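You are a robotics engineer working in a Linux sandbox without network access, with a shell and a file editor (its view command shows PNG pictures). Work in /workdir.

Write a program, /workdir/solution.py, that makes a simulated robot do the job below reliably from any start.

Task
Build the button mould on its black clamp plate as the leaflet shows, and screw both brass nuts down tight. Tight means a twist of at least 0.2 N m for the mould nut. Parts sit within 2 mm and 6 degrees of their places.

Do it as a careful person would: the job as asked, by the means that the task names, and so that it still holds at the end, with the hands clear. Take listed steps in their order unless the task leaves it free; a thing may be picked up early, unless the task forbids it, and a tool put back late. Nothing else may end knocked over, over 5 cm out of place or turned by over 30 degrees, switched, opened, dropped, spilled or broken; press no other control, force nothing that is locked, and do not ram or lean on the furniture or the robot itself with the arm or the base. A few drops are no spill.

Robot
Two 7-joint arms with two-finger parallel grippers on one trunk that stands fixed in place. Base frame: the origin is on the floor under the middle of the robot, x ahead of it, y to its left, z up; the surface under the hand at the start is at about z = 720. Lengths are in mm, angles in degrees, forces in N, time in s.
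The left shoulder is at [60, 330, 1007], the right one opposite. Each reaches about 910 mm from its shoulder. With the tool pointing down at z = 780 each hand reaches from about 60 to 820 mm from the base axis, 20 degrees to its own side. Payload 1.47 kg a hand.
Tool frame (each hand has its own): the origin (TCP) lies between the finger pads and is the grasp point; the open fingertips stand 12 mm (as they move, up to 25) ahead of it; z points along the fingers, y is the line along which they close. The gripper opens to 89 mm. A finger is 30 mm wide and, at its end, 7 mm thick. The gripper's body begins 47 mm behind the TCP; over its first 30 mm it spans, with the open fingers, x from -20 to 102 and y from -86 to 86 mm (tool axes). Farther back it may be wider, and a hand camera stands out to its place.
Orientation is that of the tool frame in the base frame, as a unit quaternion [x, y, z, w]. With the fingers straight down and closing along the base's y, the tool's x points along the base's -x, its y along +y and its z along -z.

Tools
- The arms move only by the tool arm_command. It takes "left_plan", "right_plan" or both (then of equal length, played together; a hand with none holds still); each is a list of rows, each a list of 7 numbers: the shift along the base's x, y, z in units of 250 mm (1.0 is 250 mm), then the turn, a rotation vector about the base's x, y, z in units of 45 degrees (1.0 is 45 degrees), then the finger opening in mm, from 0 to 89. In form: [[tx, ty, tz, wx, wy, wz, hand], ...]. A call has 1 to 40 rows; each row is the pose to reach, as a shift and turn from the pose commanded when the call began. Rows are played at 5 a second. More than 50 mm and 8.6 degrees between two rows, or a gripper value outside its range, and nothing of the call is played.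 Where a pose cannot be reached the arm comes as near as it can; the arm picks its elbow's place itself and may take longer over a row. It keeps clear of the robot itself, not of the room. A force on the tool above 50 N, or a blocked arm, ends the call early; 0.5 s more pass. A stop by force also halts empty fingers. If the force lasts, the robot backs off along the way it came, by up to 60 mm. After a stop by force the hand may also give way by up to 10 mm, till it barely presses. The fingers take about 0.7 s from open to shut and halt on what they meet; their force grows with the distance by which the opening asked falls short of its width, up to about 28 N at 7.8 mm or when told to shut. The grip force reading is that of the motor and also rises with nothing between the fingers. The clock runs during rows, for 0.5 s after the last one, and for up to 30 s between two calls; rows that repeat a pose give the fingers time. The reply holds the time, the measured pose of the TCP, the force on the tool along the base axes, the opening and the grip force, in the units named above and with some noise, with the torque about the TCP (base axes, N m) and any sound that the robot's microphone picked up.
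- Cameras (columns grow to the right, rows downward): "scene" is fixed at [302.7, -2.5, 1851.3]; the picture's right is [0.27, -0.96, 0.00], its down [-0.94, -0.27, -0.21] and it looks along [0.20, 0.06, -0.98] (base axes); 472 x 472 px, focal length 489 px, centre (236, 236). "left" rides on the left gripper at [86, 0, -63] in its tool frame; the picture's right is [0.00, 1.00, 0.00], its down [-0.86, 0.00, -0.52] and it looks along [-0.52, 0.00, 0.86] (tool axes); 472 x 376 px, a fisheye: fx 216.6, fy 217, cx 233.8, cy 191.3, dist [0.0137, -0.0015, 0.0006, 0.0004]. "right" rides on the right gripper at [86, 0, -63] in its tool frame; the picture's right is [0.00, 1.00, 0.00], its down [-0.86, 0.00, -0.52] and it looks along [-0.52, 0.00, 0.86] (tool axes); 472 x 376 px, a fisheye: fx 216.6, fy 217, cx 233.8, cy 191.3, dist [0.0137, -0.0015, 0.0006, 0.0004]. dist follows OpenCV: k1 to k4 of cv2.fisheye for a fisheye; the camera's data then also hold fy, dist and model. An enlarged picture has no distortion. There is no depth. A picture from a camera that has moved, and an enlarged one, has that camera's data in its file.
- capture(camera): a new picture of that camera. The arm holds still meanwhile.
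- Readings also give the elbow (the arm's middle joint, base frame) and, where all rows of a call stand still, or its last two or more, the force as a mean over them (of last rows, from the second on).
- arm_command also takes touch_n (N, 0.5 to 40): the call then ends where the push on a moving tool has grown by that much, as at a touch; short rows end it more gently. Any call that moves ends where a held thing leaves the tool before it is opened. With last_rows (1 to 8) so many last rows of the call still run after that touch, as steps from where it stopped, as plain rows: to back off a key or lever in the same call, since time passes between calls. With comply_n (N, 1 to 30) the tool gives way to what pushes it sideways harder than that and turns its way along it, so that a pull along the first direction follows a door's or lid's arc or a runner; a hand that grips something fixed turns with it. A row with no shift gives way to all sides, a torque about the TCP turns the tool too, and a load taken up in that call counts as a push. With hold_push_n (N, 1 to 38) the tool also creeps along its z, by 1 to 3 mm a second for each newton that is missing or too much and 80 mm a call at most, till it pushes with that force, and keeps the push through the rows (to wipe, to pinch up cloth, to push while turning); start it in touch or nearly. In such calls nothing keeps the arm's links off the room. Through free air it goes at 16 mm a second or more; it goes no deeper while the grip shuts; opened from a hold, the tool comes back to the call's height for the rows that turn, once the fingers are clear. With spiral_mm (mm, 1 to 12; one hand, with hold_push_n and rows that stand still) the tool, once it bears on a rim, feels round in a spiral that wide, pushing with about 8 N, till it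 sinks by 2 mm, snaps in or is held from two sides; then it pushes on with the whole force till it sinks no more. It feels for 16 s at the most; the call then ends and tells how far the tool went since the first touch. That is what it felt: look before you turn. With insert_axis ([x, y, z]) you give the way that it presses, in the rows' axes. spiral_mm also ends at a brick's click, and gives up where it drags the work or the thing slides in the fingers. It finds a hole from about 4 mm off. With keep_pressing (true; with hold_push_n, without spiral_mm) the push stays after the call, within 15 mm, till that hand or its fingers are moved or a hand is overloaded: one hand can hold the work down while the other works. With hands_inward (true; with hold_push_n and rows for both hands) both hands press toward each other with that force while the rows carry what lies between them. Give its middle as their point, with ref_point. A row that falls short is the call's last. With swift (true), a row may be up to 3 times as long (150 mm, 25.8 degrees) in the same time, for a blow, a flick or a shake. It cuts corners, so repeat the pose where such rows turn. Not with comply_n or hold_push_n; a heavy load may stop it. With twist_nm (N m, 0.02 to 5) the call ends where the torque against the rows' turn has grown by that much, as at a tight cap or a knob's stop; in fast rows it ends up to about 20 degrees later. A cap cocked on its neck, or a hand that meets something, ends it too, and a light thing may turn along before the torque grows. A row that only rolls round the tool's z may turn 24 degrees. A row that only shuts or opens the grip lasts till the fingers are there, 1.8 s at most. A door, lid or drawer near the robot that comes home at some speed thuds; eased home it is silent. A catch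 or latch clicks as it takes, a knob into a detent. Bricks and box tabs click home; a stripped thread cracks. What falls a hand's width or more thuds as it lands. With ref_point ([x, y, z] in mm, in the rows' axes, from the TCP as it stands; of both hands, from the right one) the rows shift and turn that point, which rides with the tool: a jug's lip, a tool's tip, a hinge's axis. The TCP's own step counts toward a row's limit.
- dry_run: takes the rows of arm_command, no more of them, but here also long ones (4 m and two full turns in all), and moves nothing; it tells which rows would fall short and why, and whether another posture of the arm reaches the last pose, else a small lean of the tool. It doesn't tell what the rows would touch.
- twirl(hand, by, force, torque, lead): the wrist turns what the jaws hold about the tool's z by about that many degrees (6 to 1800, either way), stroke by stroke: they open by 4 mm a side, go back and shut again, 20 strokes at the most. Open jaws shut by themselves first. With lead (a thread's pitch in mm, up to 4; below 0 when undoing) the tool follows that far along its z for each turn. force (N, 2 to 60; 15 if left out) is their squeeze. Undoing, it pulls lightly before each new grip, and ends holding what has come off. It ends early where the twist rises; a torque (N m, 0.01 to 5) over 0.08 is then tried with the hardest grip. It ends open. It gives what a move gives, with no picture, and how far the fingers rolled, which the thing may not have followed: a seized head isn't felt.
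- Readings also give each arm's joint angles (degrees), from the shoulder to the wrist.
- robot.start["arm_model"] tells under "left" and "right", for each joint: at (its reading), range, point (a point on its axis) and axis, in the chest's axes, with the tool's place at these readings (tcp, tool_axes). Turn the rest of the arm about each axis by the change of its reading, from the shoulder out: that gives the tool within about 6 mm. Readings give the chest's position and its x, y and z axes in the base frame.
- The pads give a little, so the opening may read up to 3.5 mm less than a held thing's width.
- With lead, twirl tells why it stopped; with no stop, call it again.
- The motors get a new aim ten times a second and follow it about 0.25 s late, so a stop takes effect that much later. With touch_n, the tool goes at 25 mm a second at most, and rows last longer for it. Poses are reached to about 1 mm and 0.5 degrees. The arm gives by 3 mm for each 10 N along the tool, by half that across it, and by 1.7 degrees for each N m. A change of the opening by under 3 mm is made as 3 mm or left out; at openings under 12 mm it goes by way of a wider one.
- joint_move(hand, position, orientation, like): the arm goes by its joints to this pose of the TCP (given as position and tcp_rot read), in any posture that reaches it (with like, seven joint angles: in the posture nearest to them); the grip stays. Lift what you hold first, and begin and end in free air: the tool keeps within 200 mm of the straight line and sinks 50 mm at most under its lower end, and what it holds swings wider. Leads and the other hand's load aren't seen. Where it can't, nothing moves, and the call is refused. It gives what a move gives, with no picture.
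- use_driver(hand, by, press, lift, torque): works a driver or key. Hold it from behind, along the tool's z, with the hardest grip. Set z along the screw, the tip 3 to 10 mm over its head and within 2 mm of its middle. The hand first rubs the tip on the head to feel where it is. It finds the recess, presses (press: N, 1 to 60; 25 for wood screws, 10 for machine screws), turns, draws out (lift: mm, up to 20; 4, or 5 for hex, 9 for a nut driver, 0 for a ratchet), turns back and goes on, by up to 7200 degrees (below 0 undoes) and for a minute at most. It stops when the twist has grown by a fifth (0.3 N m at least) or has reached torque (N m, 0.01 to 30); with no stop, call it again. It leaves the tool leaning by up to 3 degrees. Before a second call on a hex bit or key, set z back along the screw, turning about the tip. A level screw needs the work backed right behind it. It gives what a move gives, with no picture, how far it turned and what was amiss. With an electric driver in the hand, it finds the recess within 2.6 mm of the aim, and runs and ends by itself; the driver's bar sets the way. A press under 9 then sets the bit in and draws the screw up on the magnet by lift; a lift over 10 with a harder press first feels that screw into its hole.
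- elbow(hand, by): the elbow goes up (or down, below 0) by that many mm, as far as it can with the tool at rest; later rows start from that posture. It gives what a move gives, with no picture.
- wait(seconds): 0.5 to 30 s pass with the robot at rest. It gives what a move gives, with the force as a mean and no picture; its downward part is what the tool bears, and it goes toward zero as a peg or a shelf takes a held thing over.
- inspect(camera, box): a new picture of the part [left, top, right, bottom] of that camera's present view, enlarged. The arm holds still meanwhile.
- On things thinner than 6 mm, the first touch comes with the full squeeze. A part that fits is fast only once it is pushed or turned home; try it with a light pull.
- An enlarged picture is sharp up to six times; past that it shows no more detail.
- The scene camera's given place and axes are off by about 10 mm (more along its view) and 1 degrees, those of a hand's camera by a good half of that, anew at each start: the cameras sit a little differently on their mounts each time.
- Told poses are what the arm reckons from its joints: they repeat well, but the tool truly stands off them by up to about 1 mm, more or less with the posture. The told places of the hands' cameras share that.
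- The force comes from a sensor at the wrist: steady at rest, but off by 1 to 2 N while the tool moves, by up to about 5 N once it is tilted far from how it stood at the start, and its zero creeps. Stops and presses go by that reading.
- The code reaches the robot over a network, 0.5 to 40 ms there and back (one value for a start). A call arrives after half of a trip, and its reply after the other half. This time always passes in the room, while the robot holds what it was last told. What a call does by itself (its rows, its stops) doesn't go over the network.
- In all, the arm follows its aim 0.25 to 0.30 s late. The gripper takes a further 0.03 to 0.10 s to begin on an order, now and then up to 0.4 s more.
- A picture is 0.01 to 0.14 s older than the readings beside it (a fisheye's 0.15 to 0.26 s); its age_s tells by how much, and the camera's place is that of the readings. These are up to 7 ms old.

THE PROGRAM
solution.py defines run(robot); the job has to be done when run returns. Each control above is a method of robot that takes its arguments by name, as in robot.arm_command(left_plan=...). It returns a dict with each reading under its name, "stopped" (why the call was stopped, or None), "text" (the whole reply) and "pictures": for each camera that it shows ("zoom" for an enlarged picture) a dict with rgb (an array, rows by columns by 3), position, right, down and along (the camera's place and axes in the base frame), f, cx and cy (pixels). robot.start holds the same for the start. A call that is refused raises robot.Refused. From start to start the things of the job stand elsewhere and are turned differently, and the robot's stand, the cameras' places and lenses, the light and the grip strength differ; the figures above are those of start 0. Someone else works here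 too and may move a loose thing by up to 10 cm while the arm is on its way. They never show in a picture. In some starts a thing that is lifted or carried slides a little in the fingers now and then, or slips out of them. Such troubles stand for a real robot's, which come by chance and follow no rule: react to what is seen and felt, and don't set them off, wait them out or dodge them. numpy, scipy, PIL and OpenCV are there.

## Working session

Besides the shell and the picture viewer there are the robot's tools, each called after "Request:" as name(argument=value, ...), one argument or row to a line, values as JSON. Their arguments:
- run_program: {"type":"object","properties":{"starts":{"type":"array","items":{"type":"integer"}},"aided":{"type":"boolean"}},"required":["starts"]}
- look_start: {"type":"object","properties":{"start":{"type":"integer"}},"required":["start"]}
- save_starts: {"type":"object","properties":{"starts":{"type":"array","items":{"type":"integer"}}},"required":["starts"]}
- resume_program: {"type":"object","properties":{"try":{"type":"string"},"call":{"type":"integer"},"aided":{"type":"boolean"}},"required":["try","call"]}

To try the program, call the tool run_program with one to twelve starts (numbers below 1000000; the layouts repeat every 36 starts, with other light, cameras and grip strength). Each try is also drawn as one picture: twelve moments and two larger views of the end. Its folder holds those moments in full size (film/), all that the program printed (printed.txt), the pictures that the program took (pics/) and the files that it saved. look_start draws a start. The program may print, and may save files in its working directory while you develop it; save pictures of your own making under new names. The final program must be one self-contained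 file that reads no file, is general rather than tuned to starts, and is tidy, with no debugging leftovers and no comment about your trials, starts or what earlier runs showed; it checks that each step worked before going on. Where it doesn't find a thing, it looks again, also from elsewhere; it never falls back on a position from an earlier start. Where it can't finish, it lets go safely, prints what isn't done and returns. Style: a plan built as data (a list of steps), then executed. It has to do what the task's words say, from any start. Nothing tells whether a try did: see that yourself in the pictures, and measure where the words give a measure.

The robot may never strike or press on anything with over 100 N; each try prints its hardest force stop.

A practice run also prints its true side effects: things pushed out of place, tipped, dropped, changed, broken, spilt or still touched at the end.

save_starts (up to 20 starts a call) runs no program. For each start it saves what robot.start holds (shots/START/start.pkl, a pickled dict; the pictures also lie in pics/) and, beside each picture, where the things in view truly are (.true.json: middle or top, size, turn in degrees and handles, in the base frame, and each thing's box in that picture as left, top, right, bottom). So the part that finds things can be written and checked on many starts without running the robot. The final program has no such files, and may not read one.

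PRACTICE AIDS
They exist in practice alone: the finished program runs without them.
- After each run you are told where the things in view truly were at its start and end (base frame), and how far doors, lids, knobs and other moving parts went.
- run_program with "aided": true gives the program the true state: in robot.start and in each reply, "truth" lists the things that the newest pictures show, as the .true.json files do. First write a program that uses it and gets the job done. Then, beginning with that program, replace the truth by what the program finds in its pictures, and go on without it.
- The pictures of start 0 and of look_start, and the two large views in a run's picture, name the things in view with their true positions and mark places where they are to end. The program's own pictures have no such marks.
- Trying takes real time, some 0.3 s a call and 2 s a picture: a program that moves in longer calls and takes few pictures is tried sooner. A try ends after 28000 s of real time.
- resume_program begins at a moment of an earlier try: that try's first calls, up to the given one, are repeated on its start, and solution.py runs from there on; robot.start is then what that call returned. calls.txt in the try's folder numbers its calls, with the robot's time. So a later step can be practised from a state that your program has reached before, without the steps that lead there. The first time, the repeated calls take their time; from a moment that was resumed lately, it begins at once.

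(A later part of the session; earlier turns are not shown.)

```bash
cd /workdir; cat src/g_skills.py; cat dev/hooks.py dev/build.py
```

```text
# ------------------------------------------------------------------------------------ skills

TIGHT, AIMED_TWIST = 0.2, 0.27      # N m
PITCH = 1.25
SLIPS = ((0, 0, 0), (4, 0, 0), (8, 0, 0), (12, 0, 0), (-4, 0, 0), (0, 7, 0), (0, -7, 0), (0, 0, 3), (0, 0, -3))


class Grip:
    """A part in the fingers."""

    def __init__(self, bench, move):
        self.bench, self.arm, self.thing, self.width = bench, move.arm, move.thing, move.width
        self.kind, self.taken_at = move.thing.kind, move.arm.tool
        self.held, self.outline = inv(self.taken_at) @ move.thing.pose, self.kind.shape

    @property
    def pose(self):
        return self.arm.tool @ self.held

    def holds(self):
        return self.arm.asked == 0 and self.arm.opening > self.width / 2

    def tool_for(self, place):
        return place @ inv(self.held)

    def carrying_height(self, place):
        """The tool's height at which the part clears everything, as it is turned now and for that place."""
        hang = max(self.tool_for(end)[2, 3] - carry(end, self.kind.shape.skin())[:, 2].min() for end in (self.pose, place))
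        return CARRY_Z + hang + self.bench.travel_z - TRAVEL_Z

    def slid(self, view, hiding):
        """The part's pose in the tool frame, given that it may have slid or swung between the pads."""
        best, held = 0.3, None
        for sunk, swing, ahead in SLIPS:
            def place(x):
                return pose(x[:3] - (0, 0, sunk)) @ view.tool @ twist([ahead, 0, 0, 0, x[3] + swing, x[4]]) @ self.held
            x, share = adjust([view], self.outline, lambda x: [inv(view.camera) @ place(x)],
                              [0.3 + abs(ahead) / 2] * 2 + [4, 2, 0.5], 2.5, hiding)
            share -= abs(sunk) / 150 + 0.15 * bool(swing or ahead)
            if share > best:
                best, held = share, inv(view.tool) @ place(x)
                self.dbg = (sunk, swing, ahead, round(share, 2))  #DEV
        if held is None:
            show(view, 'lost', (self.kind.shape, view.tool @ self.held))  #DEV
            raise Trouble(f'the {self.kind.name} is not in the fingers as it should be')
        return held

    def measure(self, lifted=True):
        """Looks how the part sits in the fingers, unless a stud hides it. The look before it is
        lifted, while its height is known, gives the outline that the later ones follow."""
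        view = self.arm.look(grown(carry(self.pose, self.kind.shape.edges[:, 0]), 14))
        seen = Thing(self.kind, view.tool @ self.held)
        hiding = self.bench.near(seen, self.arm)
        was, self.dbg = self.held, ''  #DEV
        if not view.exposes(seen, hiding):
            log('  hidden')  #DEV
            return
        if lifted:
            self.held = self.slid(view, hiding)
        else:
            pin_down(view, seen, 1.5, hiding)
            self.held, self.outline = inv(view.tool) @ seen.pose, as_seen(view, seen, hiding)
        d = untwist(inv(was) @ self.held); log('  noted' if not lifted else '  in hand' if norm(d[:3]) < 1 else '  SLID', d, self.dbg, self.arm.opening, versus(self.kind, view.tool @ self.held)); show(view, 'hand' if lifted else 'note', (self.kind.shape, view.tool @ self.held), hiding=hiding)  #DEV


def look_down(bench, arm, thing, tool, height=0, margin=20, **options):
    """A view from straight above a thing, with the hand turned as in that pose."""
    yaw = heading(tool[:, 0])
    point = thing.top + carry(upright(0, 0, 0, yaw), (thing.kind.size / 3, 0, 0))
    above = overhead(point, 0, yaw, np.clip(lean_of(tool), 0, 50))
    above[2, 3] = max(height or bench.travel_z, thing.top[2] + 60)
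    bench.fly(arm, bench.pulled_back(arm, above), height, rest=3, **options)
    return arm.look(grown(thing.shape.edges[:, 0], margin))


def clear_of(thing, tool, width):
    """That pose, so much higher that the fingers stand over a thing."""
    return raised(tool, thing.shape.skin()[:, 2].max() + 10 - lowest_tip(tool, hand(width)))


def take(bench, move):
    """Finds a part exactly and grips it."""
    arm, thing, kind = move.arm, move.thing, move.thing.kind
    bench.use(arm)
    bench.move = move
    thing.pose, near = move.start, bench.near(thing, arm)
    view = look_down(bench, arm, thing, thing.pose @ move.hold, opening=89)
    seen = Thing(RACKED_PIN if kind is PIN and thing.overlaps(bench.rack.shape) else kind, thing.pose)
    share = pin_down(view, seen, 3, near)
    thing.pose = seen.pose
    log('  overhead', untwist(inv(move.start) @ thing.pose)[[0, 1, 5]], round(share, 2)); show(view, 'over', (kind.shape, thing.pose), hiding=near)  #DEV
    needed = 0.35 if thing.astray else 0.45
    if share < needed:
        bench.refuted.append(Thing(kind, move.start))
        bench.loose.remove(thing)
        raise Trouble(f'the {kind.name} is not where it was')
    first, thing.kind = thing.pose, side_up([view], thing, near)
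    if thing.kind is not kind:
        raise Trouble(f'the {kind.part.name} lies the other way up')
    bench.fly(arm, clear_of(thing, first @ move.hold, move.width), opening=move.width + PLAY)
    view = arm.look(grown(thing.shape.edges[:, 0], 8))
    share = pin_down(view, thing, 2, near) if view.exposes(thing, near) else 1
    log('  hover', untwist(inv(first) @ thing.pose)[[0, 1, 5]], round(share, 2)); show(view, 'hover', (kind.shape, thing.pose), hiding=near)  #DEV
    if share < needed - 0.1 or gap(first, thing.pose) > 3:
        raise Trouble(f'the {kind.name} has moved')
    tool = thing.pose @ move.hold
    ray = thing.top - view.camera[:3, 3]
    ray /= ray[2]
    thing.pose = pose(ray * ((first - thing.pose)[:2, 3] @ ray[:2]) / (ray @ ray)) @ thing.pose
    if arm.go(tool, step=3, touch_n=4):
        log('  TOUCH at grip', untwist(inv(tool) @ arm.tool), arm.force)  #DEV
        arm.move(raised(arm.aim, 1.5))
        if arm.tool[2, 3] > tool[2, 3] + 3.5:
            raise Trouble(f'something is in the way of the fingers at the {kind.name}')
    arm.fingers(0)
    log('  shut', arm.opening, untwist(inv(tool) @ arm.tool), arm.force, arm.moment)  #DEV
    if not -4.5 < arm.opening - move.width < 2:
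        arm.fingers(move.width + PLAY)
        raise Trouble(f'the fingers missed the {kind.name}')
    bench.grip = Grip(bench, move)
    bench.loose.remove(thing)
    bench.grip.measure(lifted=False)
    return bench.grip


def lift(grip):
    grip.arm.move(raised(grip.arm.aim, 15), step=5, rest=0)


def bring(bench, grip, place):
    """Carries a part over everything and down to a pose, and looks how it then sits."""
    bench.fly(grip.arm, grip.tool_for(place), grip.carrying_height(place), rest=3)
    grip.measure()


def lower(arm, tool, enough):
    """Goes down to a pose, pushing lightly and then feeling round where the part catches;
    tells whether it came within that height of it."""
    def down():
        arm.go(raised(arm.aim, tool[2, 3] - 3 - arm.aim[2, 3]), step=1.3, touch_n=6, rest=0)

    def bear_down():
        arm.press(9, rows=5)

    def feel_round():
        arm.press(6, spiral_mm=3)
        arm.aim = arm.tool
    for ways in ([down], [bear_down, down], [feel_round, down], [feel_round, down]):
        for way in ways:
            way()
            log('   ', way.__name__, (arm.tool - tool)[:3, 3], arm.force, arm.moment)  #DEV
        if arm.tool[2, 3] - tool[2, 3] < enough:
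            return True
    return False


def let_go(bench):
    """Opens the fingers and lifts them off the part."""
    grip, bench.grip = bench.grip, None
    grip.thing.pose = grip.pose
    grip.arm.fingers(grip.width + PLAY)
    grip.arm.move(clear_of(grip.thing, grip.arm.aim, grip.width), step=6, rest=3)


def set_down(bench, move):
    """Takes a thing to another place on the table."""
    grip = take(bench, move)
    lift(grip)
    bring(bench, grip, raised(move.seat, 10))
    tool = grip.tool_for(move.seat)
    grip.arm.go(raised(tool, 5))
    grip.arm.go(raised(tool, -7), step=1.3, touch_n=4, rest=0)
    log('    set down', (grip.arm.tool - tool)[:3, 3], grip.arm.force)  #DEV
    let_go(bench)
    return grip.thing.pose


def shift(bench, move):
    place = set_down(bench, move)
    bench.loose.append(Thing(move.thing.kind, upright(*place[:2, 3], yaw=heading(place[:, 0]))))
    if isinstance(move.thing.kind, Fallen):     # it may have rolled
        bench.search([place[:3, 3]])


def stand_up(bench, move):
    kind = move.thing.kind
    place = set_down(bench, move) @ kind.outcome
    bench.loose.append(Thing(kind.becomes, upright(*place[:2, 3], yaw=heading(place[:, 1]) - 90)))
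    bench.search([place[:3, 3]])


def drag(bench, move):
    arm, thing = bench.use(move.arm), move.thing
    bench.move, tool = move, move.start @ move.hold
    bench.fly(arm, clear_of(thing, tool, 0), opening=0)
    bench.loose.remove(thing)
    arm.go(raised(tool, -8), step=1.3, touch_n=3, rest=0)
    arm.go(move.seat @ inv(move.start) @ arm.aim, step=4, hold_push_n=4 + thing.kind.part.size / 10, insert_axis=[0, 0, -1])
    log('    dragged', (arm.tool - move.seat @ move.hold)[:3, 3], arm.force)  #DEV
    arm.aim = arm.tool
    arm.move(raised(arm.aim, 15), step=5)
    bench.search([move.seat[:3, 3]])


def insert(bench, grip, step, seat):
    """Lowers a held part to its seat, or a nut onto its thread."""
    arm, kind = grip.arm, grip.kind
    rise, clamp = step.entry - step.seat[2], bench.clamp[arm]
    enough = rise - 3 if kind is NUT else 2
    for trust in (0.6, 1, 0):
        lift(grip)
        place = clamp @ seat
        view = look_down(bench, arm, Thing(kind, place), grip.tool_for(place), grip.carrying_height(place), 40)
        hiding = kind.shape.moved(grip.pose)
        found, share = fit([view], bench.mould, clamp, [1, 1, 0, 0, 0, .3], 2.5, hiding)
        log('  mould', untwist(inv(clamp) @ found)[[0, 1, 5]], round(share, 2), 'at point', (found @ seat - place)[:2, 3]); show(view, 'mould', (bench.mould, found), hiding=hiding)  #DEV
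        if share > 0.5:
            place = blend(place, found @ seat, trust)
        bring(bench, grip, raised(place, rise + 8))
        tool = grip.tool_for(place)
        arm.move(raised(tool, rise + 4))
        if lower(arm, tool, enough):
            grip.measure()
            off = untwist(inv(place) @ grip.pose)
            log('    lowered', off)  #DEV
            if norm(off[:2]) < 3.5 and off[2] < enough + 0.7 and norm(off[3:5]) < 4:
                return
    raise Trouble(f'the {kind.name} does not go in')


def tighten(arm, tool):
    """Turns the nut on in small steps with the hardest grip; gives the twist that it bore twice."""
    arm.move(tool @ twist([0, 0, 0, 0, 0, -35]))
    idle = np.mean([arm.rest().moment[2] for _ in range(3)])
    arm.fingers(0)
    borne = [0.0]
    for angle in np.arange(-32, 36, 3):
        arm.play([tool @ twist([0, 0, 0, 0, 0, angle])] * 2)
        borne.append(arm.moment[2] - idle)
        if sorted(borne)[-2] > AIMED_TWIST:
            break
    log('  tighten', round(idle, 3), np.array(borne))  #DEV
    arm.fingers(NUT.width + PLAY)
    return sorted(borne)[-2]


def screw_down(arm, tool):
    """Runs the nut down its stud till it bears, then tightens it."""
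    for margin in (0.03, 0.03, 0.03, 0.03, 0.01, 0, 0):
        reply = arm.take(arm.robot.twirl(hand=arm.side, by=1800, force=15, torque=0.07, lead=PITCH))
        log('  twirl', reply['fingers rolled'], reply['strokes'], reply['stopped'], arm.tool[:3, 3], arm.joints[6], arm.opening)  #DEV
        arm.aim, arm.asked = arm.tool, arm.opening
        if reply['stopped'] and tighten(arm, tool) > TIGHT + margin:
            return
    raise Trouble('the nut does not get tight')


def locate(bench, move, step, needed):
    """Looks from two sides where a part rests on its way into the mould; None if it shows less
    than the needed share of its edges."""
    arm, kind = move.arm, step.kind
    thing, rise = Thing(kind, move.seat), step.entry - step.seat[2]
    way_in = np.vstack([carry(raised(move.seat, by), kind.shape.edges[:, 0]) for by in (0, rise / 2)])
    views = [arm.look(grown(way_in, 10)), look_down(bench, arm, thing, move.seat @ move.hold)]
    spread, best = [1.5, 1.5, 2, 1.5, 1.5, bool(kind.symmetry)], needed
    for by in np.arange(0, rise + 4, 4):
        found, share = fit(views, kind.shape, raised(move.seat, by), spread, 3, bench.mould.moved(bench.clamp[arm]))
        log('  check', by, untwist(inv(move.seat) @ found), round(share, 2)); by or show(views[0], 'check', (kind.shape, found), hiding=bench.mould.moved(bench.clamp[arm]))  #DEV
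        if share > best and found[2, 3] > move.seat[2, 3] - 4:
            thing.pose, best = found, share
        if best > 0.7:
            break
    return thing if best > needed else None


def is_home(place, seat, slack):
    off = untwist(inv(seat) @ place) / slack
    return norm(off[:2]) < 1.9 and abs(off[2]) < 2.3 and norm(off[3:]) < 3.5


def free_hand(bench):
    """Puts a part that is still held back where it was, or else straight down, and lets it go."""
    grip, bench.grip = bench.grip, None
    if grip is None:
        return
    arm = grip.arm
    if grip.holds():
        try:
            bench.fly(arm, raised(grip.taken_at, 12), grip.carrying_height(grip.thing.pose))
        except Trouble as trouble:
            print(f'Setting the {grip.kind.name} down on the spot: {trouble}.')
        arm.go(raised(arm.aim, min(grip.taken_at[2, 3], TABLE + 40) - 5 - arm.aim[2, 3]), step=2, touch_n=4)
    grip.thing.pose = grip.pose
    arm.fingers(grip.width + PLAY)


# ----------------------------------------------------------------------------------- the job

ATTEMPTS = 9


def make_room(bench, things):
    """Drags one of these things, which no hand can grip, into the open, or else shifts a close neighbour."""
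    neighbours = [other for other in bench.loose
                  if other not in things and together(things).distance(other.shape.skin()).min() < 45]
    for skill, planner, choices in ((drag, best_drag, things), (shift, best_shift, neighbours)):
        move = cheapest(planner(bench, thing) for thing in choices)
        if move.arm:
            log(skill.__name__.upper(), move.thing.kind.name, move.arm.side, untwist(move.start)[[0, 1, 2, 5]], 'to', untwist(move.seat)[[0, 1, 5]], round(move.cost, 1))  #DEV
            return skill(bench, move)
    bench.loose.remove(things[0])
    raise Trouble(f'no hand can get at the {things[0].kind.name}')


def choose(bench, step):
    """The move that does a step, after standing up and shifting whatever is needed for it."""
    for _ in range(12):
        strays = [thing for thing in bench.loose if thing.astray]
        things = strays or [thing for thing in bench.loose if thing.kind is step.kind]
        if not things:
            raise Trouble(f'no {step.kind.name} was found')
        move = cheapest(best_fit(bench, thing, step) for thing in things if thing.kind is step.kind and len(strays) < 2)
        if move.cost < 20:
            return move
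        lifting = cheapest(best_lift(bench, thing) for thing in things if isinstance(thing.kind, Fallen))
< truncated lines 328-330 >
...ove()
        if move.cost < min(lifting.cost, shifting.cost + afterwards.cost + 5):
            return move
        if lifting.cost < shifting.cost + 20:
            log('LIFT', lifting.thing.kind.name, lifting.arm.side, untwist(lifting.start), 'to', untwist(lifting.seat)[:3], 'roll', round(lifting.arm.roll(lifting.start @ lifting.hold)), round(lifting.arm.roll(lifting.seat @ lifting.hold)))  #DEV
            stand_up(bench, lifting)
        elif shifting.arm:
            log('SHIFT', shifting.thing.kind.name, shifting.arm.side, untwist(shifting.start)[[0, 1, 5]], 'lean', round(lean_of(shifting.hold)), 'to', untwist(shifting.seat)[[0, 1, 5]])  #DEV
            shift(bench, shifting)
        else:
            make_room(bench, things)
    raise Trouble(f'the {step.kind.name} does not come to stand where a hand can take it')


def carry_out(bench, step, slack):
    move = choose(bench, step)
    arm, kind = move.arm, step.kind
    log('STEP', step.kind.name, step.seat, arm.side, round(move.cost, 1), untwist(move.start)[[0, 1, 2, 5]], 'lean', round(lean_of(move.hold)), 'hold', move.hold[:3, 3], 'yaw at seat', round(heading(move.seat[:, 0])))  #DEV
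    seat = inv(bench.clamp[arm]) @ move.seat
    grip = take(bench, move)
    if kind is not NUT or gap(move.start, move.seat) > 3:
        insert(bench, grip, step, seat)
    if kind is NUT:
        tool = grip.tool_for(move.seat)
        screw_down(arm, raised(tool, (move.seat @ move.hold - tool)[2, 3]))
    let_go(bench)
    thing = locate(bench, move, step, 0.55)
    if thing is None:
        raise Trouble(f'the {kind.name} is not in the mould')
    if not is_home(thing.pose, move.seat, slack):
        bench.loose.append(thing)
        raise Trouble(f'the {kind.name} is not home')
    bench.done[step], bench.move = move, None


def review(bench, step, move):
    """Looks whether a step's part is in its seat, and notes the step as done or not."""
    bench.fly(bench.use(move.arm), raised(move.seat @ move.hold, CARRY_Z - move.seat[2, 3]), opening=89)
    bench.done.pop(step, None)
    thing = locate(bench, move, step, 0.65)
    if thing and step.kind is not NUT and is_home(thing.pose, move.seat, 1):
        bench.done[step] = move
    elif thing:
        bench.loose.append(thing)
    log('REVIEW', step.kind.name, step in bench.done, bool(thing))  #DEV


def recover(bench, step, attempt):
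    """Frees the hand, sees what has become of the mould, and finds the parts again."""
    move, bench.move = bench.move, None
    if move:
        bench.failed.append((move.seat if bench.grip and bench.grip.holds() else move.start) @ move.hold)
        if move.thing.astray and move.thing in bench.loose:
            bench.loose.remove(move.thing)
        free_hand(bench)
        seat = bench.clamp[move.arm] @ pose(step.seat)
        if bench.missing(step.kind) and gap(move.seat, seat) < 1 and gap(move.thing.pose, seat) < 110:
            review(bench, step, move)
    if any(other.kind is RETAINER for other in bench.todo):     # nothing holds the pins upright yet
        for other in [other for other in bench.done if other.kind is PIN]:
            review(bench, other, bench.done[other])
    if move:
        bench.search([move.thing.pose[:3, 3]])
    if not move or any(map(bench.missing, PARTS)):
        bench.search(stations((-40, 0, 60)[attempt % 3]))


def build(bench):
    """Works through the plan, mending what goes wrong on the way."""
    failures, in_order = Counter(), True
    while bench.todo:
        step = bench.todo[0]
        if failures[step] == ATTEMPTS:
            raise Trouble(f'the {step.kind.name} could not be fitted')
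        in_order and checkpoint(bench)  #DEV
        try:
            if in_order:
                carry_out(bench, step, slack=1.3 + failures[step] / 16)
            else:
                recover(bench, step, failures[step])
            in_order = True
        except (Trouble, bench.refused) as trouble:
            print(f'Trouble with the {step.kind.name}: {trouble}.')
            log('TROUBLE', trouble)  #DEV
            failures[step] += 'injected' not in str(trouble); in_order = False; continue  #DEV
            failures[step] += 1
            in_order = False


def run(robot):
    bench = Bench(robot)
    try:
        if not restore(bench):  #DEV
            bench.explore()
        build(bench)
    except (Trouble, robot.Refused) as trouble:
        print(f'Giving up: {trouble}.')
        log('GIVING UP', trouble)  #DEV
    try:
        free_hand(bench)
        bench.use(None)
    except (Trouble, robot.Refused) as trouble:
        print(f'The hands are not parked: {trouble}.')
    for step in bench.todo:
        print(f'Not done: the {step.kind.name} at {step.seat} on the clamp plate.')
    if not bench.todo:
        print('The mould is built and both nuts are tight.')


# ---- dev hooks
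import json, os, pickle, time, traceback
np.set_printoptions(precision=2, suppress=True, linewidth=200)
CFG = json.loads('''@CFG@''')
LOGF = open('log.txt', 'w'); ST = dict(calls=0, clock=0.0, pics=0, truth=None, t0=time.time()); VIEWS = []
os.makedirs('ov', exist_ok=True)
def log(*a): print(f"[{ST['calls']} {ST['clock']:.0f}]", *a, file=LOGF, flush=True)
CASES = []
def show(view, tag, *items, hiding=Shape()):
    CASES.append((view.call, tag, next((k for k in KINDS if KINDS[k].shape is items[0][0]), None), items[0][1], [(s.frame, s.half, s.drum) for s in hiding.solids]))
    im = view.rgb.copy(); sc = 1.5
    im = cv2.resize(im, None, fx=sc, fy=sc, interpolation=cv2.INTER_CUBIC)
    for sh, T in items:
        e = sh.visible(carry(inv(T), view.camera[:3, 3])); X = carry(T, e[:, 0]); X = X[view.clear(X, hiding)]
        for u in (view.pixels(carry(inv(view.camera), X)) + .5) * sc - .5:
            cv2.circle(im, (int(round(u[0] * 8)), int(round(u[1] * 8))), 5, (0, 255, 255), -1, cv2.LINE_AA, 3)
    cv2.imwrite(f"ov/{view.call:04d}_{tag}.jpg", im[..., ::-1], [cv2.IMWRITE_JPEG_QUALITY, 88])
_vi = View.__init__
def _view_init(self, picture, arm):
    _vi(self, picture, arm); self.call = ST['calls']; self.pic, self.at, self.opening = picture, arm.tool, arm.opening
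    VIEWS.append(dict({k: v for k, v in picture.items() if k != 'rgb'}, call=self.call, side=arm.side, opening=arm.opening, mount=arm.mount, tool=arm.tool))
View.__init__ = _view_init
class Spy:
    def __init__(s, r): s.r = r; s.start = r.start; s.Refused = r.Refused
    def __getattr__(s, n):
        def call(**k):
            ST['calls'] += 1
            reply = getattr(s.r, n)(**k)
            ST['clock'] = reply.get('clock', ST['clock'])
            if reply.get('truth'): ST['truth'] = reply['truth']
            txt = reply['text']
            if reply.get('stopped') and 'as much as was asked' not in str(reply['stopped']) and 'bears again' not in str(reply['stopped']): log('    !stopped', n, reply['stopped'])
            for key in reply:
                if 'sound' in key or 'heard' in key: log('    !sound', reply[key])
            print(ST['calls'], n, txt, file=RAW, flush=True)
            return reply
        return call
RAW = open('raw.txt', 'w')
KINDS = {k.name: k for k in [CLAMP, RACK, STAND, LEAFLET] + [s.kind for s in PLAN]}
KINDS.update({i: k for i, k in enumerate(FALLEN)})
def _key(k): return FALLEN.index(k) if k in FALLEN else k.name
def _moves(b): return {PLAN.index(s): (m.arm.side, m.start, m.seat, m.hold, m.width) for s, m in b.done.items()}
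def checkpoint(b):
    n = PLAN.index(b.todo[0]); ST['bench'] = b
    if n in ST.setdefault('seen', set()): return
    ST['seen'].add(n)
    ST['armed'] = CFG.get('repeat', 1) * bool(CFG.get('drop')); ST['step'] = b.todo[0]
    pickle.dump(dict(arms=[(a.mount, a.table_chroma, a.aim, a.asked, b.clamp[a], a.tool, a.opening, a.joints) for a in b.arms],
                     fixtures=[(t.kind.name, t.pose) for t in b.fixtures], loose=[(_key(t.kind), t.pose) for t in b.loose],
                     done=n, moves=_moves(b), calls=ST['calls']), open(f"state_{n:02d}.pkl", 'wb'))
    log('checkpoint', n, 'real', round(time.time() - ST['t0']), 'cpu', round(time.process_time()))
    if n >= CFG.get('stop', 99): raise SystemError('dev stop')
def restore(b):
    if not CFG.get('state'): return False
    s = pickle.load(open(CFG['state'], 'rb'))
    for a, v in zip(b.arms, s['arms']): a.mount, a.table_chroma, a.aim, a.asked, b.clamp[a] = v[:5]
    b.fixtures = [Thing(KINDS[k], p) for k, p in s['fixtures']]; b.leaflet, b.rack = b.fixtures[:2]
    b.loose = [Thing(KINDS[k], p) for k, p in s['loose']]; ST['calls'] = s['calls']
    b.done = {PLAN[i]: Move(0, b.arms[SIDES.index(m[0])], None, *m[1:]) for i, m in s['moves'].items()}
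    return True
def truth(robot, side, *names):
    t = robot.capture(camera=side).get('truth') or []
    return [(x['name'], x['centre'], x.get('yaw'), x.get('tilt')) for x in t if any(n in x['name'] for n in names) and 'centre' in x]
_cal = Bench.calibrate
def _calibrate(self, arm, clamp):
    _cal(self, arm, clamp); log('calibrated', arm.side, untwist(arm.mount), untwist(self.clamp[arm]))
Bench.calibrate = _calibrate
def _wrap(name):
    f = getattr(Bench, name)
    def g(self, *a):
        old = list(self.loose); n = ST['calls']
        f(self, *a)
        log('stock', len(self.loose), 'of', len(self.todo), 'gone', [t.kind.name for t in old if t not in self.loose], 'new', [(t.kind.name, *np.round(untwist(t.pose)[[0, 1, 2, 5]]).astype(int).tolist()) for t in self.loose if t not in old and name == 'search'])
    setattr(Bench, name, g)
_wrap('take_stock'); _wrap('search')
def dump(b, scans):
    k = [p.name for p in PARTS if b.missing(p)] + [s.kind.name for s in b.todo[:1]]
    if len(scans) == 1 and CFG.get('drop') and ST['truth']:
        t = b.arms[0].robot.capture(camera=scans[0][0][0].arm.side).get('truth') or []
        log('TRUTH', [(x['name'], x['centre'], x.get('yaw'), x.get('tilt')) for x in t if x['name'] in k and 'centre' in x])
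    pickle.dump(dict(scans=[([v.call for v in views], low, high) for views, low, high in scans], old=[(_key(t.kind), t.pose) for t in b.loose], fixtures=[(x.kind.name, x.pose) for x in b.fixtures], done=[PLAN.index(s) for s in b.done]), open(f"stock_{ST['calls']:04d}.pkl", 'wb'))
def versus(kind, place):
    t = [x for x in ST['truth'] or [] if 'centre' in x and kind.part.name.split()[-1] in x['name']]
    if not t: return ''
    mid = carry(place @ getattr(kind, 'rest', np.eye(4)), (0, 0, kind.part.height / 2))
    x = min(t, key=lambda x: norm(mid - x['centre']))
    return f"truth {(np.array(x['centre']) - mid) @ place[:3, :3]} tilt {x.get('tilt')}"
_run = run
def run(robot):
    if CFG.get('state'):
        s0 = pickle.load(open(os.path.dirname(CFG['state']) + '/start.pkl', 'rb'))
        for k in ('pictures', 'arm_model', 'chest position'): robot.start[k] = s0[k]
    pickle.dump(dict(robot.start), open('start.pkl', 'wb'))
    try:
        if CFG.get('exp'): exec(open(CFG['exp']).read(), globals()); exp(Spy(robot))
        else: _run(Spy(robot))
    except Exception as e:
        log(traceback.format_exc()); print('EXC', repr(e))
        try: robot.inspect(camera='scene', box=[120, 100, 380, 360])
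        except Exception: pass
    log('end real', round(time.time() - ST['t0']), 'cpu', round(time.process_time()))
    pickle.dump(VIEWS, open('views.pkl', 'wb')); pickle.dump(CASES, open('cases.pkl', 'wb'))
# ---- injected drops (development only)
RNG = np.random.default_rng()
_insert, _play = insert, Arm.play
def insert(bench, grip, step, seat):
    if ST.get('armed') and step is ST['step'] and any(n in step.kind.name for n in CFG['drop']):
        ST['armed'] -= 1; ST['width'] = grip.width; ST['fuse'] = int(RNG.integers(2, CFG.get('rows', 17)))
        if CFG.get('near'): ST['spot'] = (bench.clamp[grip.arm] @ pose(step.seat))[:2, 3], RNG.uniform(*CFG['near']); ST['fuse'] = 0
    _insert(bench, grip, step, seat)
def _play_drop(self, poses, opening=None, **options):
    if ST.get('fuse') is None or options:
        ST['fuse'] = None
        return _play(self, poses, opening, **options)
    if CFG.get('near'):
        d = [norm(p[:2, 3] - ST['spot'][0]) for p in poses]
        if max(p[2, 3] for p in poses) < 855 or min(d) > ST['spot'][1]: return _play(self, poses, opening, **options)
        ST['fuse'] = min(len(poses) - 1, 1 + next(i for i, x in enumerate(d) if x <= ST['spot'][1] and (poses[i][2, 3] > 855 or i == len(d) - 1)))
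    if ST['fuse'] >= len(poses):
        ST['fuse'] -= len(poses); return _play(self, poses, opening, **options)
    k, ST['fuse'] = ST['fuse'], None
    rows = []
    poses = (poses + [poses[-1]] * 2)[:k + 3]
    for i, target in enumerate(poses):
        turn = Rotation.from_matrix(target[:3, :3] @ self.aim[:3, :3].T).as_rotvec(degrees=True)
        rows.append([*((target[:3, 3] - self.aim[:3, 3]) / 250), *(turn / 45), 0 if i < k else min(89, ST['width'] + 8)])
    self.take(self.robot.arm_command(**{f'{self.side}_plan': rows})); self.aim = poses[-1]
    self.fingers(0); log('DROP at', poses[k][:3, 3], 'opening', self.opening)
    return 'injected drop'
if CFG.get('drop'): Arm.play = _play_drop; ATTEMPTS = CFG.get('attempts', 4)
_make_out = Bench.make_out
def _mo(self, guess, views):
    r = _make_out(self, guess, views); name = guess.kind.part.name
    t = [x for x in ST['truth'] or [] if x['name'] == name and 'centre' in x and norm(np.array(x['centre'][:2]) - guess.pose[:2, 3]) < 70]
    pickle.dump(dict(guess=(_key(guess.kind), guess.pose), views=[v.call for v in views], old=[(_key(x.kind), x.pose) for x in self.loose], done=[PLAN.index(s) for s in self.done],
                     refuted=[(_key(x.kind), x.pose) for x in self.refuted], fixtures=[(x.kind.name, x.pose) for x in self.fixtures], truth=t), open(f"close_{ST['calls']:04d}.pkl", 'wb'))
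    for score, share, x in r:
        part = x.pose @ x.kind.rest; show(views[0], 'close', (x.kind.shape, x.pose), hiding=self.near(x))
        log('   close', x.kind.name, round(score, 2), round(share, 2), carry(part, (0, 0, x.kind.part.height / 2)).round(), round(np.degrees(np.arccos(np.clip(part[2, 2], -1, 1)))), 'true', [(y['centre'], y.get('tilt')) for y in t])
    r or log('   close none', name, guess.pose[:3, 3], 'true', [(y['centre'], y.get('tilt')) for y in t])
    return r
Bench.make_out = _mo
"""build.py final | dev [json cfg]"""
import glob, sys, json, pickle
src = ''.join(open(f).read() for f in sorted(glob.glob('/workdir/src/*.py')))
if sys.argv[1] == 'final':
    out = ''.join(l for l in src.replace("        if not restore(bench):  #DEV\n    ", "").splitlines(True) if not l.rstrip().endswith('#DEV'))
else:
    cfg = json.loads(sys.argv[2]) if len(sys.argv) > 2 else {}
    out = src + open('/workdir/dev/hooks.py').read().replace('@CFG@', json.dumps(cfg))
    if cfg.get('state'): print('resume at call', pickle.load(open(cfg['state'], 'rb'))['calls'])
compile(out, 'solution.py', 'exec')
open('/workdir/solution.py', 'w').write(out); print(len(out.splitlines()), 'lines')
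```

```bash
cd /workdir; sed -n 322,334p src/g_skills.py; cat dev/sum.sh; cat dev/drops.py | head -50; python dev/build.py dev '{}'
```

```text
        if not things:
            raise Trouble(f'no {step.kind.name} was found')
        move = cheapest(best_fit(bench, thing, step) for thing in things if thing.kind is step.kind and len(strays) < 2)
        if move.cost < 20:
            return move
        lifting = cheapest(best_lift(bench, thing) for thing in things if isinstance(thing.kind, Fallen))
        shifting = cheapest(best_shift(bench, thing) for thing in things)
        log('CHOICE', round(move.cost, 1), round(lifting.cost, 1), round(shifting.cost, 1))  #DEV
        afterwards = best_fit(bench, Thing(step.kind, shifting.seat), step) if move.arm and shifting.arm else Move()
        if move.cost < min(lifting.cost, shifting.cost + afterwards.cost + 5):
            return move
        if lifting.cost < shifting.cost + 20:
            log('LIFT', lifting.thing.kind.name, lifting.arm.side, untwist(lifting.start), 'to', untwist(lifting.seat)[:3], 'roll', round(lifting.arm.roll(lifting.start @ lifting.hold)), round(lifting.arm.roll(lifting.seat @ lifting.hold)))  #DEV
#!/bin/bash
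# brief summary of runs
for d in "$@"; do echo "== $d"; grep -E "SLID|TROUBLE|MISS|TOUCH|!stopped|!sound|LIFT|SHIFT|GIVING|tighten|feel_round|Traceback|end real|stock .* new \[\(" $d/log.txt | grep -v "twist at the wrist rose" | cut -c1-${W:-190} | head -${N:-30}; done
import sys,re,glob
for d in sys.argv[1:]:
    print('==',d); cur=[]; head=''
    def flush():
        if any('DROP' in x or 'SLIP' in x or 'T:' in x for x in cur): print(head,' | '.join(cur)[:int(900)])
    for l in open(d+'/log.txt'):
        m=re.match(r'\[(\d+) \d+\] (.*)',l.rstrip())
        if not m: 
            if 'Error' in l: cur.append('T:'+l.strip())
            continue
        c,t=m.groups()
        if t.startswith('checkpoint'): flush(); cur=[]; head=f'#{t.split()[1]}@{c}'
        elif t.startswith('DROP'): cur.append('DROP'+str([round(float(x)) for x in re.search(r'\[(.*)\]',t)[1].split()]).replace(' ',''))
        elif t.startswith('TRUTH'):
            odd=[x for x in eval(t[6:]) if x[3] and 'plate' in x[0]]
            if odd and not (cur and cur[-1].startswith('true')): cur.append('true'+' '.join(f'{[round(v) for v in x[1]]}t{x[3]}'.replace(' ','') for x in odd))
        elif t.startswith('REVIEW') and (('pin' in t) != ('True True' in t)): cur.append(t.replace('ejector ','').replace('REVIEW ','R:')) if 'False False' not in t or 'pin' in t else 0
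        elif t.startswith('TROUBLE'):
            if 'injected' in t: continue
            s='SLIP' if 'left the tool' in t else 'T:'+re.sub(r'the (\w+ )?(ejector|return|core|guide|sprue|mould|riser|locating|cavity|retainer) \w+ ?|did not get there','',t[8:])[:22]
            if cur and cur[-1].startswith(s): cur[-1]+='+'
            else: cur.append(s)
        elif t.startswith('stock') and 'new [(' in t: cur.append(re.sub(r"ejector |return |core |guide |mould |locating |'| ",'',t.split('new ')[1])[1:-1].replace('fallen','F'))
        elif t.startswith(('LIFT','SHIFT','DRAG','GIVING')): cur.append(t.split()[0])
    flush()
1995 lines
```

Request:
run_program(
  starts=[40,41,46,47],
  aided=true,
)

```text
start 40: the program ran to its end; ended at 521 s after 321 calls; force stops 0; side effects: none; picture: runs/035_start40/film.png
truly, at the start (base frame, mm): ejector plate middle [579.0, 208.0, 725.0], turned -103.0 degrees; retainer plate middle [640.0, 326.0, 725.0], turned -5.0 degrees; core plate middle [708.0, 175.0, 729.0], turned 104.0 degrees; cavity plate middle [590.0, -449.0, 731.0], turned 2.0 degrees; riser block middle [387.0, 98.0, 738.0], turned -84.0 degrees; ejector pin middle [785.0, 32.0, 754.0], turned -90.0 degrees; return spring middle [571.0, -145.0, 728.0], turned 130.0 degrees; core insert middle [790.0, 76.0, 730.0], turned 132.0 degrees; guide pillar middle [585.0, -212.0, 738.0], turned -23.0 degrees; riser block middle [555.0, 22.0, 738.0], turned 179.0 degrees; ejector pin middle [785.0, -16.0, 754.0], turned -90.0 degrees; return spring middle [845.0, 213.0, 728.0], turned 107.0 degrees; core insert middle [512.0, -61.0, 730.0], turned -86.0 degrees; guide pillar middle [696.0, -354.0, 738.0], turned -10.0 degrees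; sprue bush middle [455.0, -81.0, 737.0], turned -33.0 degrees; locating ring middle [711.0, -403.0, 725.0], turned 173.0 degrees
truly, at the end (base frame, mm): ejector plate middle [660.0, -49.0, 739.0], turned -90.0 degrees; retainer plate middle [640.0, 326.0, 725.0], turned -5.0 degrees; core plate middle [708.0, 175.0, 729.0], turned 104.0 degrees; cavity plate middle [590.0, -449.0, 731.0], turned 2.0 degrees; riser block middle [387.0, 98.0, 738.0], turned -84.0 degrees; ejector pin middle [661.0, -33.0, 770.0], turned -89.0 degrees; return spring middle [571.0, -145.0, 728.0], turned 130.0 degrees; core insert middle [790.0, 76.0, 730.0], turned 132.0 degrees; guide pillar middle [585.0, -212.0, 738.0], turned -23.0 degrees; riser block middle [555.0, 22.0, 738.0], turned 179.0 degrees; ejector pin middle [803.0, -16.0, 739.0], turned -90.0 degrees; return spring middle [845.0, 213.0, 728.0], turned 107.0 degrees; core insert middle [512.0, -61.0, 730.0], turned -86.0 degrees; guide pillar middle [696.0, -354.0, 738.0], turned -10.0 degrees; sprue bush middle [455.0, -81.0, 737.0], turned -33.0 degrees; locating ring middle [711.0, -403.0, 725.0], turned 173.0 degrees
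Trouble with the ejector plate: the ejector plate has moved.
Trouble with the ejector pin: the right hand did not get there (stopped in row 5 (right hand): the held thing left the tool; the commanded pose is now the measured one).
Trouble with the ejector pin: the fingers missed the ejector pin.
Trouble with the ejector pin: the fingers missed the ejector pin.
Trouble with the ejector pin: the fingers missed the ejector pin.
Trouble with the ejector pin: the ejector pin has moved.
Trouble with the ejector pin: the fingers missed the ejector pin.
Trouble with the ejector pin: the ejector pin has moved.
Trouble with the ejector pin: the ejector pin has moved.
Trouble with the ejector pin: the ejector pin has moved.
Trouble with the ejector pin: the fingers missed the ejector pin.
Giving up: the ejector pin could not be fitted.
Not done: the ejector pin at (-17, 0, 20) on the clamp plate.
Not done: the retainer plate at (0, 0, 24) on the clamp plate.
Not done: the return spring at (38, 0, 34) on the clamp plate.
Not done: the return spring at (-38, 0, 34) on the clamp plate.
Not done: the riser block at (63, 0, 14) on the clamp plate.
Not done: the riser block at (-63, 0, 14) on the clamp plate.
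Not done: the core plate at (0, 0, 50) on the clamp plate.
Not done: the core insert at (17, 0, 60) on the clamp plate.
Not done: the core insert at (-17, 0, 60) on the clamp plate.
Not done: the guide pillar at (49, 16, 54) on the clamp plate.
Not done: the guide pillar at (-49, -16, 54) on the clamp plate.
Not done: the cavity plate at (0, 0, 68) on the clamp plate.
Not done: the sprue bush at (0, 0, 68) on the clamp plate.
Not done: the locating ring at (0, 0, 90) on the clamp plate.
Not done: the mould nut at (63, 0, 90) on the clamp plate.
Not done: the mould nut at (-63, 0, 90) on the clamp plate.

start 41: the program ran to its end; ended at 1221 s after 558 calls; force stops 0; side effects: none; picture: runs/035_start41/film.png
truly, at the start (base frame, mm): ejector plate middle [583.0, 272.0, 725.0], turned 175.0 degrees; retainer plate middle [329.0, 326.0, 725.0], turned 100.0 degrees; core plate middle [784.0, 361.0, 729.0], turned 165.0 degrees; cavity plate middle [588.0, -275.0, 731.0], turned -115.0 degrees; riser block middle [677.0, 97.0, 738.0], turned -2.0 degrees; ejector pin middle [735.0, 82.0, 754.0], turned -90.0 degrees; return spring middle [592.0, -141.0, 728.0], turned -117.0 degrees; core insert middle [431.0, -223.0, 730.0], turned -4.0 degrees; guide pillar middle [531.0, 2.0, 738.0], turned 106.0 degrees; riser block middle [561.0, 391.0, 738.0], turned 127.0 degrees; ejector pin middle [735.0, 34.0, 754.0], turned -90.0 degrees; return spring middle [464.0, 24.0, 728.0], turned 143.0 degrees; core insert middle [737.0, 159.0, 730.0], turned -80.0 degrees; guide pillar middle [667.0, -257.0, 738.0], turned 10.0 degrees; sprue bush middle [327.0, -95.0, 737.0], turned 121.0 degrees; locating ring middle [799.0, -252.0, 725.0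], turned -74.0 degrees
truly, at the end (base frame, mm): ejector plate middle [610.0, 0.0, 739.0], turned 90.0 degrees; retainer plate middle [610.0, 0.0, 749.0], turned 90.0 degrees; core plate middle [610.0, 0.0, 779.0], turned 90.0 degrees; cavity plate middle [610.0, 0.0, 799.0], turned -90.0 degrees; riser block middle [610.0, 63.0, 752.0], turned -90.0 degrees; return spring middle [610.0, -37.0, 762.0], turned -43.0 degrees; core insert middle [611.0, 17.0, 790.0], turned 42.0 degrees; guide pillar middle [594.0, 49.0, 792.0], turned 90.0 degrees; riser block middle [610.0, -63.0, 752.0], turned 90.0 degrees; return spring middle [611.0, 38.0, 762.0], turned -172.0 degrees; core insert middle [611.0, -17.0, 790.0], turned -125.0 degrees; guide pillar middle [626.0, -49.0, 792.0], turned 54.0 degrees; sprue bush middle [611.0, 0.0, 805.0], turned 150.0 degrees; locating ring middle [611.0, 0.0, 815.0], turned -60.0 degrees; mould nut middle [610.0, 63.0, 816.0], turned -157.0 degrees; mould nut middle [610.0, -63.0, 816.0], turned -23.0 degrees
The mould is built and both nuts are tight.

start 46: the program ran to its end; ended at 1220 s after 566 calls; force stops 0; side effects: none; picture: runs/035_start46/film.png
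truly, at the start (base frame, mm): ejector plate middle [494.0, -26.0, 725.0], turned 105.0 degrees; retainer plate middle [439.0, 439.0, 725.0], turned 12.0 degrees; core plate middle [515.0, 224.0, 729.0], turned 87.0 degrees; cavity plate middle [566.0, -264.0, 731.0], turned 6.0 degrees; riser block middle [676.0, 195.0, 738.0], turned 164.0 degrees; ejector pin middle [735.0, 132.0, 754.0], turned -90.0 degrees; return spring middle [719.0, 251.0, 728.0], turned 175.0 degrees; core insert middle [442.0, 200.0, 730.0], turned 144.0 degrees; guide pillar middle [611.0, -153.0, 738.0], turned -113.0 degrees; riser block middle [629.0, 418.0, 738.0], turned 116.0 degrees; ejector pin middle [735.0, 84.0, 754.0], turned -90.0 degrees; return spring middle [770.0, 226.0, 728.0], turned -118.0 degrees; core insert middle [413.0, 70.0, 730.0], turned -158.0 degrees; guide pillar middle [609.0, 281.0, 738.0], turned 50.0 degrees; sprue bush middle [687.0, -197.0, 737.0], turned 111.0 degrees; locating ring middle [599.0, -86.0, 725.0], turned -105.0 degrees
truly, at the end (base frame, mm): ejector plate middle [610.0, 50.0, 739.0], turned 90.0 degrees; retainer plate middle [610.0, 50.0, 749.0], turned -90.0 degrees; core plate middle [610.0, 50.0, 779.0], turned 90.0 degrees; cavity plate middle [610.0, 51.0, 799.0], turned 90.0 degrees; riser block middle [609.0, 113.0, 752.0], turned 89.0 degrees; return spring middle [610.0, 88.0, 762.0], turned 85.0 degrees; core insert middle [610.0, 33.0, 790.0], turned 153.0 degrees; guide pillar middle [594.0, 99.0, 792.0], turned -110.0 degrees; riser block middle [610.0, -13.0, 752.0], turned 90.0 degrees; core insert middle [610.0, 68.0, 790.0], turned -141.0 degrees; guide pillar middle [626.0, 1.0, 792.0], turned 95.0 degrees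; sprue bush middle [611.0, 50.0, 805.0], turned 124.0 degrees; locating ring middle [611.0, 50.0, 815.0], turned -61.0 degrees; mould nut middle [610.0, -13.0, 816.0], turned 175.0 degrees; mould nut middle [610.0, 113.0, 816.0], turned -119.0 degrees
Trouble with the ejector pin: the left hand did not get there (stopped in row 7 (left hand): the held thing left the tool; the commanded pose is now the measured one).
Trouble with the core insert: the fingers missed the core insert.
The mould is built and both nuts are tight.

start 47: the program ran to its end; ended at 1864 s after 866 calls; force stops 0; side effects: none; picture: runs/035_start47/film.png
truly, at the start (base frame, mm): ejector plate middle [412.0, -11.0, 725.0], turned 137.0 degrees; retainer plate middle [412.0, 155.0, 725.0], turned 175.0 degrees; core plate middle [698.0, 278.0, 729.0], turned 68.0 degrees; cavity plate middle [410.0, -269.0, 731.0], turned -100.0 degrees; riser block middle [685.0, 104.0, 738.0], turned -31.0 degrees; ejector pin middle [735.0, -18.0, 754.0], turned -90.0 degrees; return spring middle [502.0, 91.0, 728.0], turned 167.0 degrees; core insert middle [566.0, -346.0, 730.0], turned 78.0 degrees; guide pillar middle [523.0, -424.0, 738.0], turned 19.0 degrees; riser block middle [487.0, 269.0, 738.0], turned -23.0 degrees; ejector pin middle [735.0, -66.0, 754.0], turned -90.0 degrees; return spring middle [512.0, -174.0, 728.0], turned -63.0 degrees; core insert middle [508.0, -297.0, 730.0], turned -29.0 degrees; guide pillar middle [702.0, -364.0, 738.0], turned -38.0 degrees; sprue bush middle [655.0, -267.0, 737.0], turned 114.0 degrees; locating ring middle [791.0, -326.0, 725.0], turned -164.0 degrees
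truly, at the end (base frame, mm): ejector plate middle [611.0, -100.0, 739.0], turned 90.0 degrees; retainer plate middle [610.0, -99.0, 749.0], turned -90.0 degrees; core plate middle [610.0, -99.0, 779.0], turned -90.0 degrees; cavity plate middle [610.0, -100.0, 799.0], turned -90.0 degrees; riser block middle [610.0, -36.0, 752.0], turned -90.0 degrees; return spring middle [611.0, -62.0, 762.0], turned 107.0 degrees; core insert middle [611.0, -82.0, 790.0], turned 138.0 degrees; guide pillar middle [627.0, -149.0, 792.0], turned 79.0 degrees; riser block middle [610.0, -163.0, 752.0], turned -90.0 degrees; return spring middle [611.0, -138.0, 762.0], turned -18.0 degrees; core insert middle [611.0, -117.0, 790.0], turned 45.0 degrees; guide pillar middle [594.0, -51.0, 792.0], turned -23.0 degrees; sprue bush middle [611.0, -100.0, 805.0], turned 144.0 degrees; locating ring middle [611.0, -100.0, 815.0], turned -134.0 degrees; mould nut middle [610.0, -163.0, 816.0], turned -139.0 degrees; mould nut middle [610.0, -37.0, 816.0], turned -9.0 degrees
Trouble with the ejector pin: the right hand did not get there (stopped in row 6 (right hand): the held thing left the tool; the commanded pose is now the measured one).
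Trouble with the ejector pin: the fingers missed the fallen ejector pin.
Trouble with the ejector pin: the fingers missed the fallen ejector pin.
The mould is built and both nuts are tight.
```

```bash
cd /workdir; awk '/checkpoint 2 /{f=1} f' runs/035_start40/log.txt | cut -c1-260 | head -120
```

```text
[179 321] checkpoint 2 real 524 cpu 117
[179 321] STEP ejector pin (-17, 0, 20) right 5.1 [780.58 -14.94 724.     0.35] lean 30 hold [-12.31   0.    70.83] yaw at seat 0
[181 324]   overhead [-0.85 -1.57 -0.  ] 0.63
[184 329]   hover [ 2.09  0.89 -0.  ] 0.85
[186 333]   shut 0.0 [-0.19  0.02 -0.08 -0.28  0.02 -0.2 ] [ 0.  -0.2  0.2] [0.03 0.03 0.  ]
[187 335] TROUBLE the fingers missed the ejector pin
[191 338]   check 0 [ 0.69 -0.36 -0.76 -0.05 -0.01 -0.  ] 0.99
[191 338] REVIEW ejector pin True True
[196 341] stock 16 of 16 gone [] new []
[196 341] STEP ejector pin (-17, 0, 20) left 5.1 [780.91 -16.28 723.63 -29.65] lean 30 hold [-12.31   0.    70.83] yaw at seat 0
[199 349]   overhead [-0.81 -4.09  0.  ] 0.57
[202 354]   hover [1.32 1.69 0.  ] 0.48
[204 358]   shut 0.0 [ 0.52 -0.5  -0.44 -0.12  0.02  0.09] [-0.6 -0.5  0.7] [ 0.11 -0.04  0.08]
[205 360] TROUBLE the fingers missed the ejector pin
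[210 369]   check 0 [ 0.47 -0.99  0.21 -0.23  0.07 -0.  ] 0.96
[210 369] REVIEW ejector pin True True
[215 371] stock 16 of 16 gone [] new []
[215 371] STEP ejector pin (-17, 0, 20) right 5.2 [779.76 -19.7  723.36  60.35] lean 30 hold [-12.31   0.    70.83] yaw at seat 0
[217 375]   overhead [-2.68  2.11  0.  ] 0.85
[220 380]   hover [2.71 0.93 0.  ] 0.6
[222 384]   shut 0.0 [ 0.56  0.17 -0.15 -0.07 -0.03 -0.23] [0.2 0.2 0. ] [-0.03  0.05 -0.01]
[223 385] TROUBLE the fingers missed the ejector pin
[227 389]   check 0 [ 0.97  1.49  0.29 -0.21  0.24  0.  ] 0.92
[227 389] REVIEW ejector pin True True
[232 391] stock 16 of 16 gone [] new []
[232 391] STEP ejector pin (-17, 0, 20) left 7.0 [777.13 -17.95 722.89 -59.65] lean 30 hold [-12.31   0.    70.83] yaw at seat 0
[235 400]   overhead [0.53 0.26 0.  ] 0.62
[238 406]   hover [2.98 1.61 0.  ] 0.5
[238 406] TROUBLE the ejector pin has moved
[243 415]   check 0 [ 1.05 -0.7  -0.61 -0.26  0.01 -0.  ] 1.0
[243 415] REVIEW ejector pin True True
[248 417] stock 16 of 16 gone [] new []
[248 417] STEP ejector pin (-17, 0, 20) right 9.1 [780.03 -20.15 722.89  30.35] lean 30 hold [-12.31   0.    70.83] yaw at seat 0
[250 421]   overhead [-3.03  1.93 -0.  ] 0.88
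[253 426]   hover [ 1.67 -0.2  -0.  ] 0.44
[255 430]   shut 0.0 [ 0.42  0.24 -0.43 -0.02 -0.01 -0.26] [ 0.1 -0.5 -0.3] [0.08 0.01 0.02]
[256 432] TROUBLE the fingers missed the ejector pin
[260 435]   check 0 [ 0.8   0.45 -0.67 -0.04  0.15  0.  ] 0.97
[260 435] REVIEW ejector pin True True
[265 438] stock 16 of 16 gone [] new []
[265 438] STEP ejector pin (-17, 0, 20) right 9.1 [778.38 -19.03 722.6    0.35] lean 30 hold [-12.31   0.    70.83] yaw at seat 0
[267 441]   overhead [-2.62  2.35 -0.  ] 0.95
[270 446]   hover [ 2.3  2.4 -0. ] 0.66
[270 446] TROUBLE the ejector pin has moved
[274 450]   check 0 [ 0.73  0.02 -0.14  0.01  0.18 -0.  ] 1.0
[274 450] REVIEW ejector pin True True
[279 452] stock 16 of 16 gone [] new []
[279 452] STEP ejector pin (-17, 0, 20) left 9.1 [777.42 -15.43 722.6  -29.65] lean 30 hold [-12.31   0.    70.83] yaw at seat 0
[282 462]   overhead [ 2.66  2.09 -0.  ] 0.6
[285 467]   hover [ 3.36 -1.28 -0.  ] 0.71
[285 467] TROUBLE the ejector pin has moved
[290 476]   check 0 [ 0.49 -1.33  0.59 -0.19  0.1  -0.  ] 0.93
[290 476] REVIEW ejector pin True True
[295 478] stock 16 of 16 gone [] new []
[295 478] STEP ejector pin (-17, 0, 20) right 9.8 [783.32 -17.26 722.6   60.35] lean 30 hold [-12.31   0.    70.83] yaw at seat 0
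[297 482]   overhead [-0.2   1.28  0.  ] 0.75
[300 488]   hover [-0.19  3.1   0.  ] 0.74
[300 488] TROUBLE the ejector pin has moved
[304 492]   check 0 [-0.05 -0.28 -0.07  0.4   0.64  0.  ] 0.65
[304 492]   check 4 [ 0.57 -0.3   3.53  0.12  0.07  0.  ] 0.65
[304 492] REVIEW ejector pin True True
[309 494] stock 16 of 16 gone [] new []
[309 494] STEP ejector pin (-17, 0, 20) left 11.9 [780.07 -16.45 722.6  -59.65] lean 30 hold [-12.31   0.    70.83] yaw at seat 0
[314 506]   overhead [-0.38 -3.45  0.  ] 0.8
[317 512]   hover [ 0.   -0.08  0.  ] 0.38
[319 516]   shut 0.0 [ 0.23  0.26  0.04 -0.11 -0.03  0.19] [-0.8 -0.4  0.4] [ 0.09 -0.1   0.08]
[320 517] TROUBLE the fingers missed the ejector pin
[320 517] GIVING UP the ejector pin could not be fitted
[321 521] end real 710 cpu 130
```

```bash
cd /workdir; cat dev/mont.py | head -30; ls runs/035_start40/ov | tr '\n' ' '
```

```text
import sys, numpy as np
from PIL import Image, ImageDraw
def mont(files, out, cols=3, scale=1.0, label=True):
    ims=[Image.open(f).convert('RGB') if isinstance(f,str) else Image.fromarray(f) for f in files]
    if scale!=1: ims=[i.resize((int(i.width*scale),int(i.height*scale)),Image.LANCZOS) for i in ims]
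    w=max(i.width for i in ims); h=max(i.height for i in ims)
    rows=(len(ims)+cols-1)//cols
    M=Image.new('RGB',(w*min(cols,len(ims)),h*rows))
    for k,i in enumerate(ims):
        M.paste(i,((k%cols)*w,(k//cols)*h))
        if label and isinstance(files[k],str): ImageDraw.Draw(M).text(((k%cols)*w+3,(k//cols)*h+3),files[k].split('/')[-1],fill=(0,255,255))
    M.save(out)
if __name__=='__main__':
    mont(sys.argv[4:], sys.argv[1], int(sys.argv[2]), float(sys.argv[3]))
0075_over.jpg 0078_hover.jpg 0085_close.jpg 0092_over.jpg 0095_hover.jpg 0098_note.jpg 0101_mould.jpg 0104_hand.jpg 0108_hand.jpg 0111_check.jpg 0115_over.jpg 0118_hover.jpg 0121_note.jpg 0126_check.jpg 0135_close.jpg 0141_close.jpg 0147_close.jpg 0153_close.jpg 0159_over.jpg 0162_hover.jpg 0165_note.jpg 0168_mould.jpg 0171_hand.jpg 0174_hand.jpg 0177_check.jpg 0181_over.jpg 0184_hover.jpg 0189_check.jpg 0199_over.jpg 0202_hover.jpg 0208_check.jpg 0217_over.jpg 0220_hover.jpg 0225_check.jpg 0235_over.jpg 0238_hover.jpg 0241_check.jpg 0250_over.jpg 0253_hover.jpg 0258_check.jpg 0267_over.jpg 0270_hover.jpg 0272_check.jpg 0282_over.jpg 0285_hover.jpg 0288_check.jpg 0297_over.jpg 0300_hover.jpg 0302_check.jpg 0314_over.jpg 0317_hover.jpg 
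```

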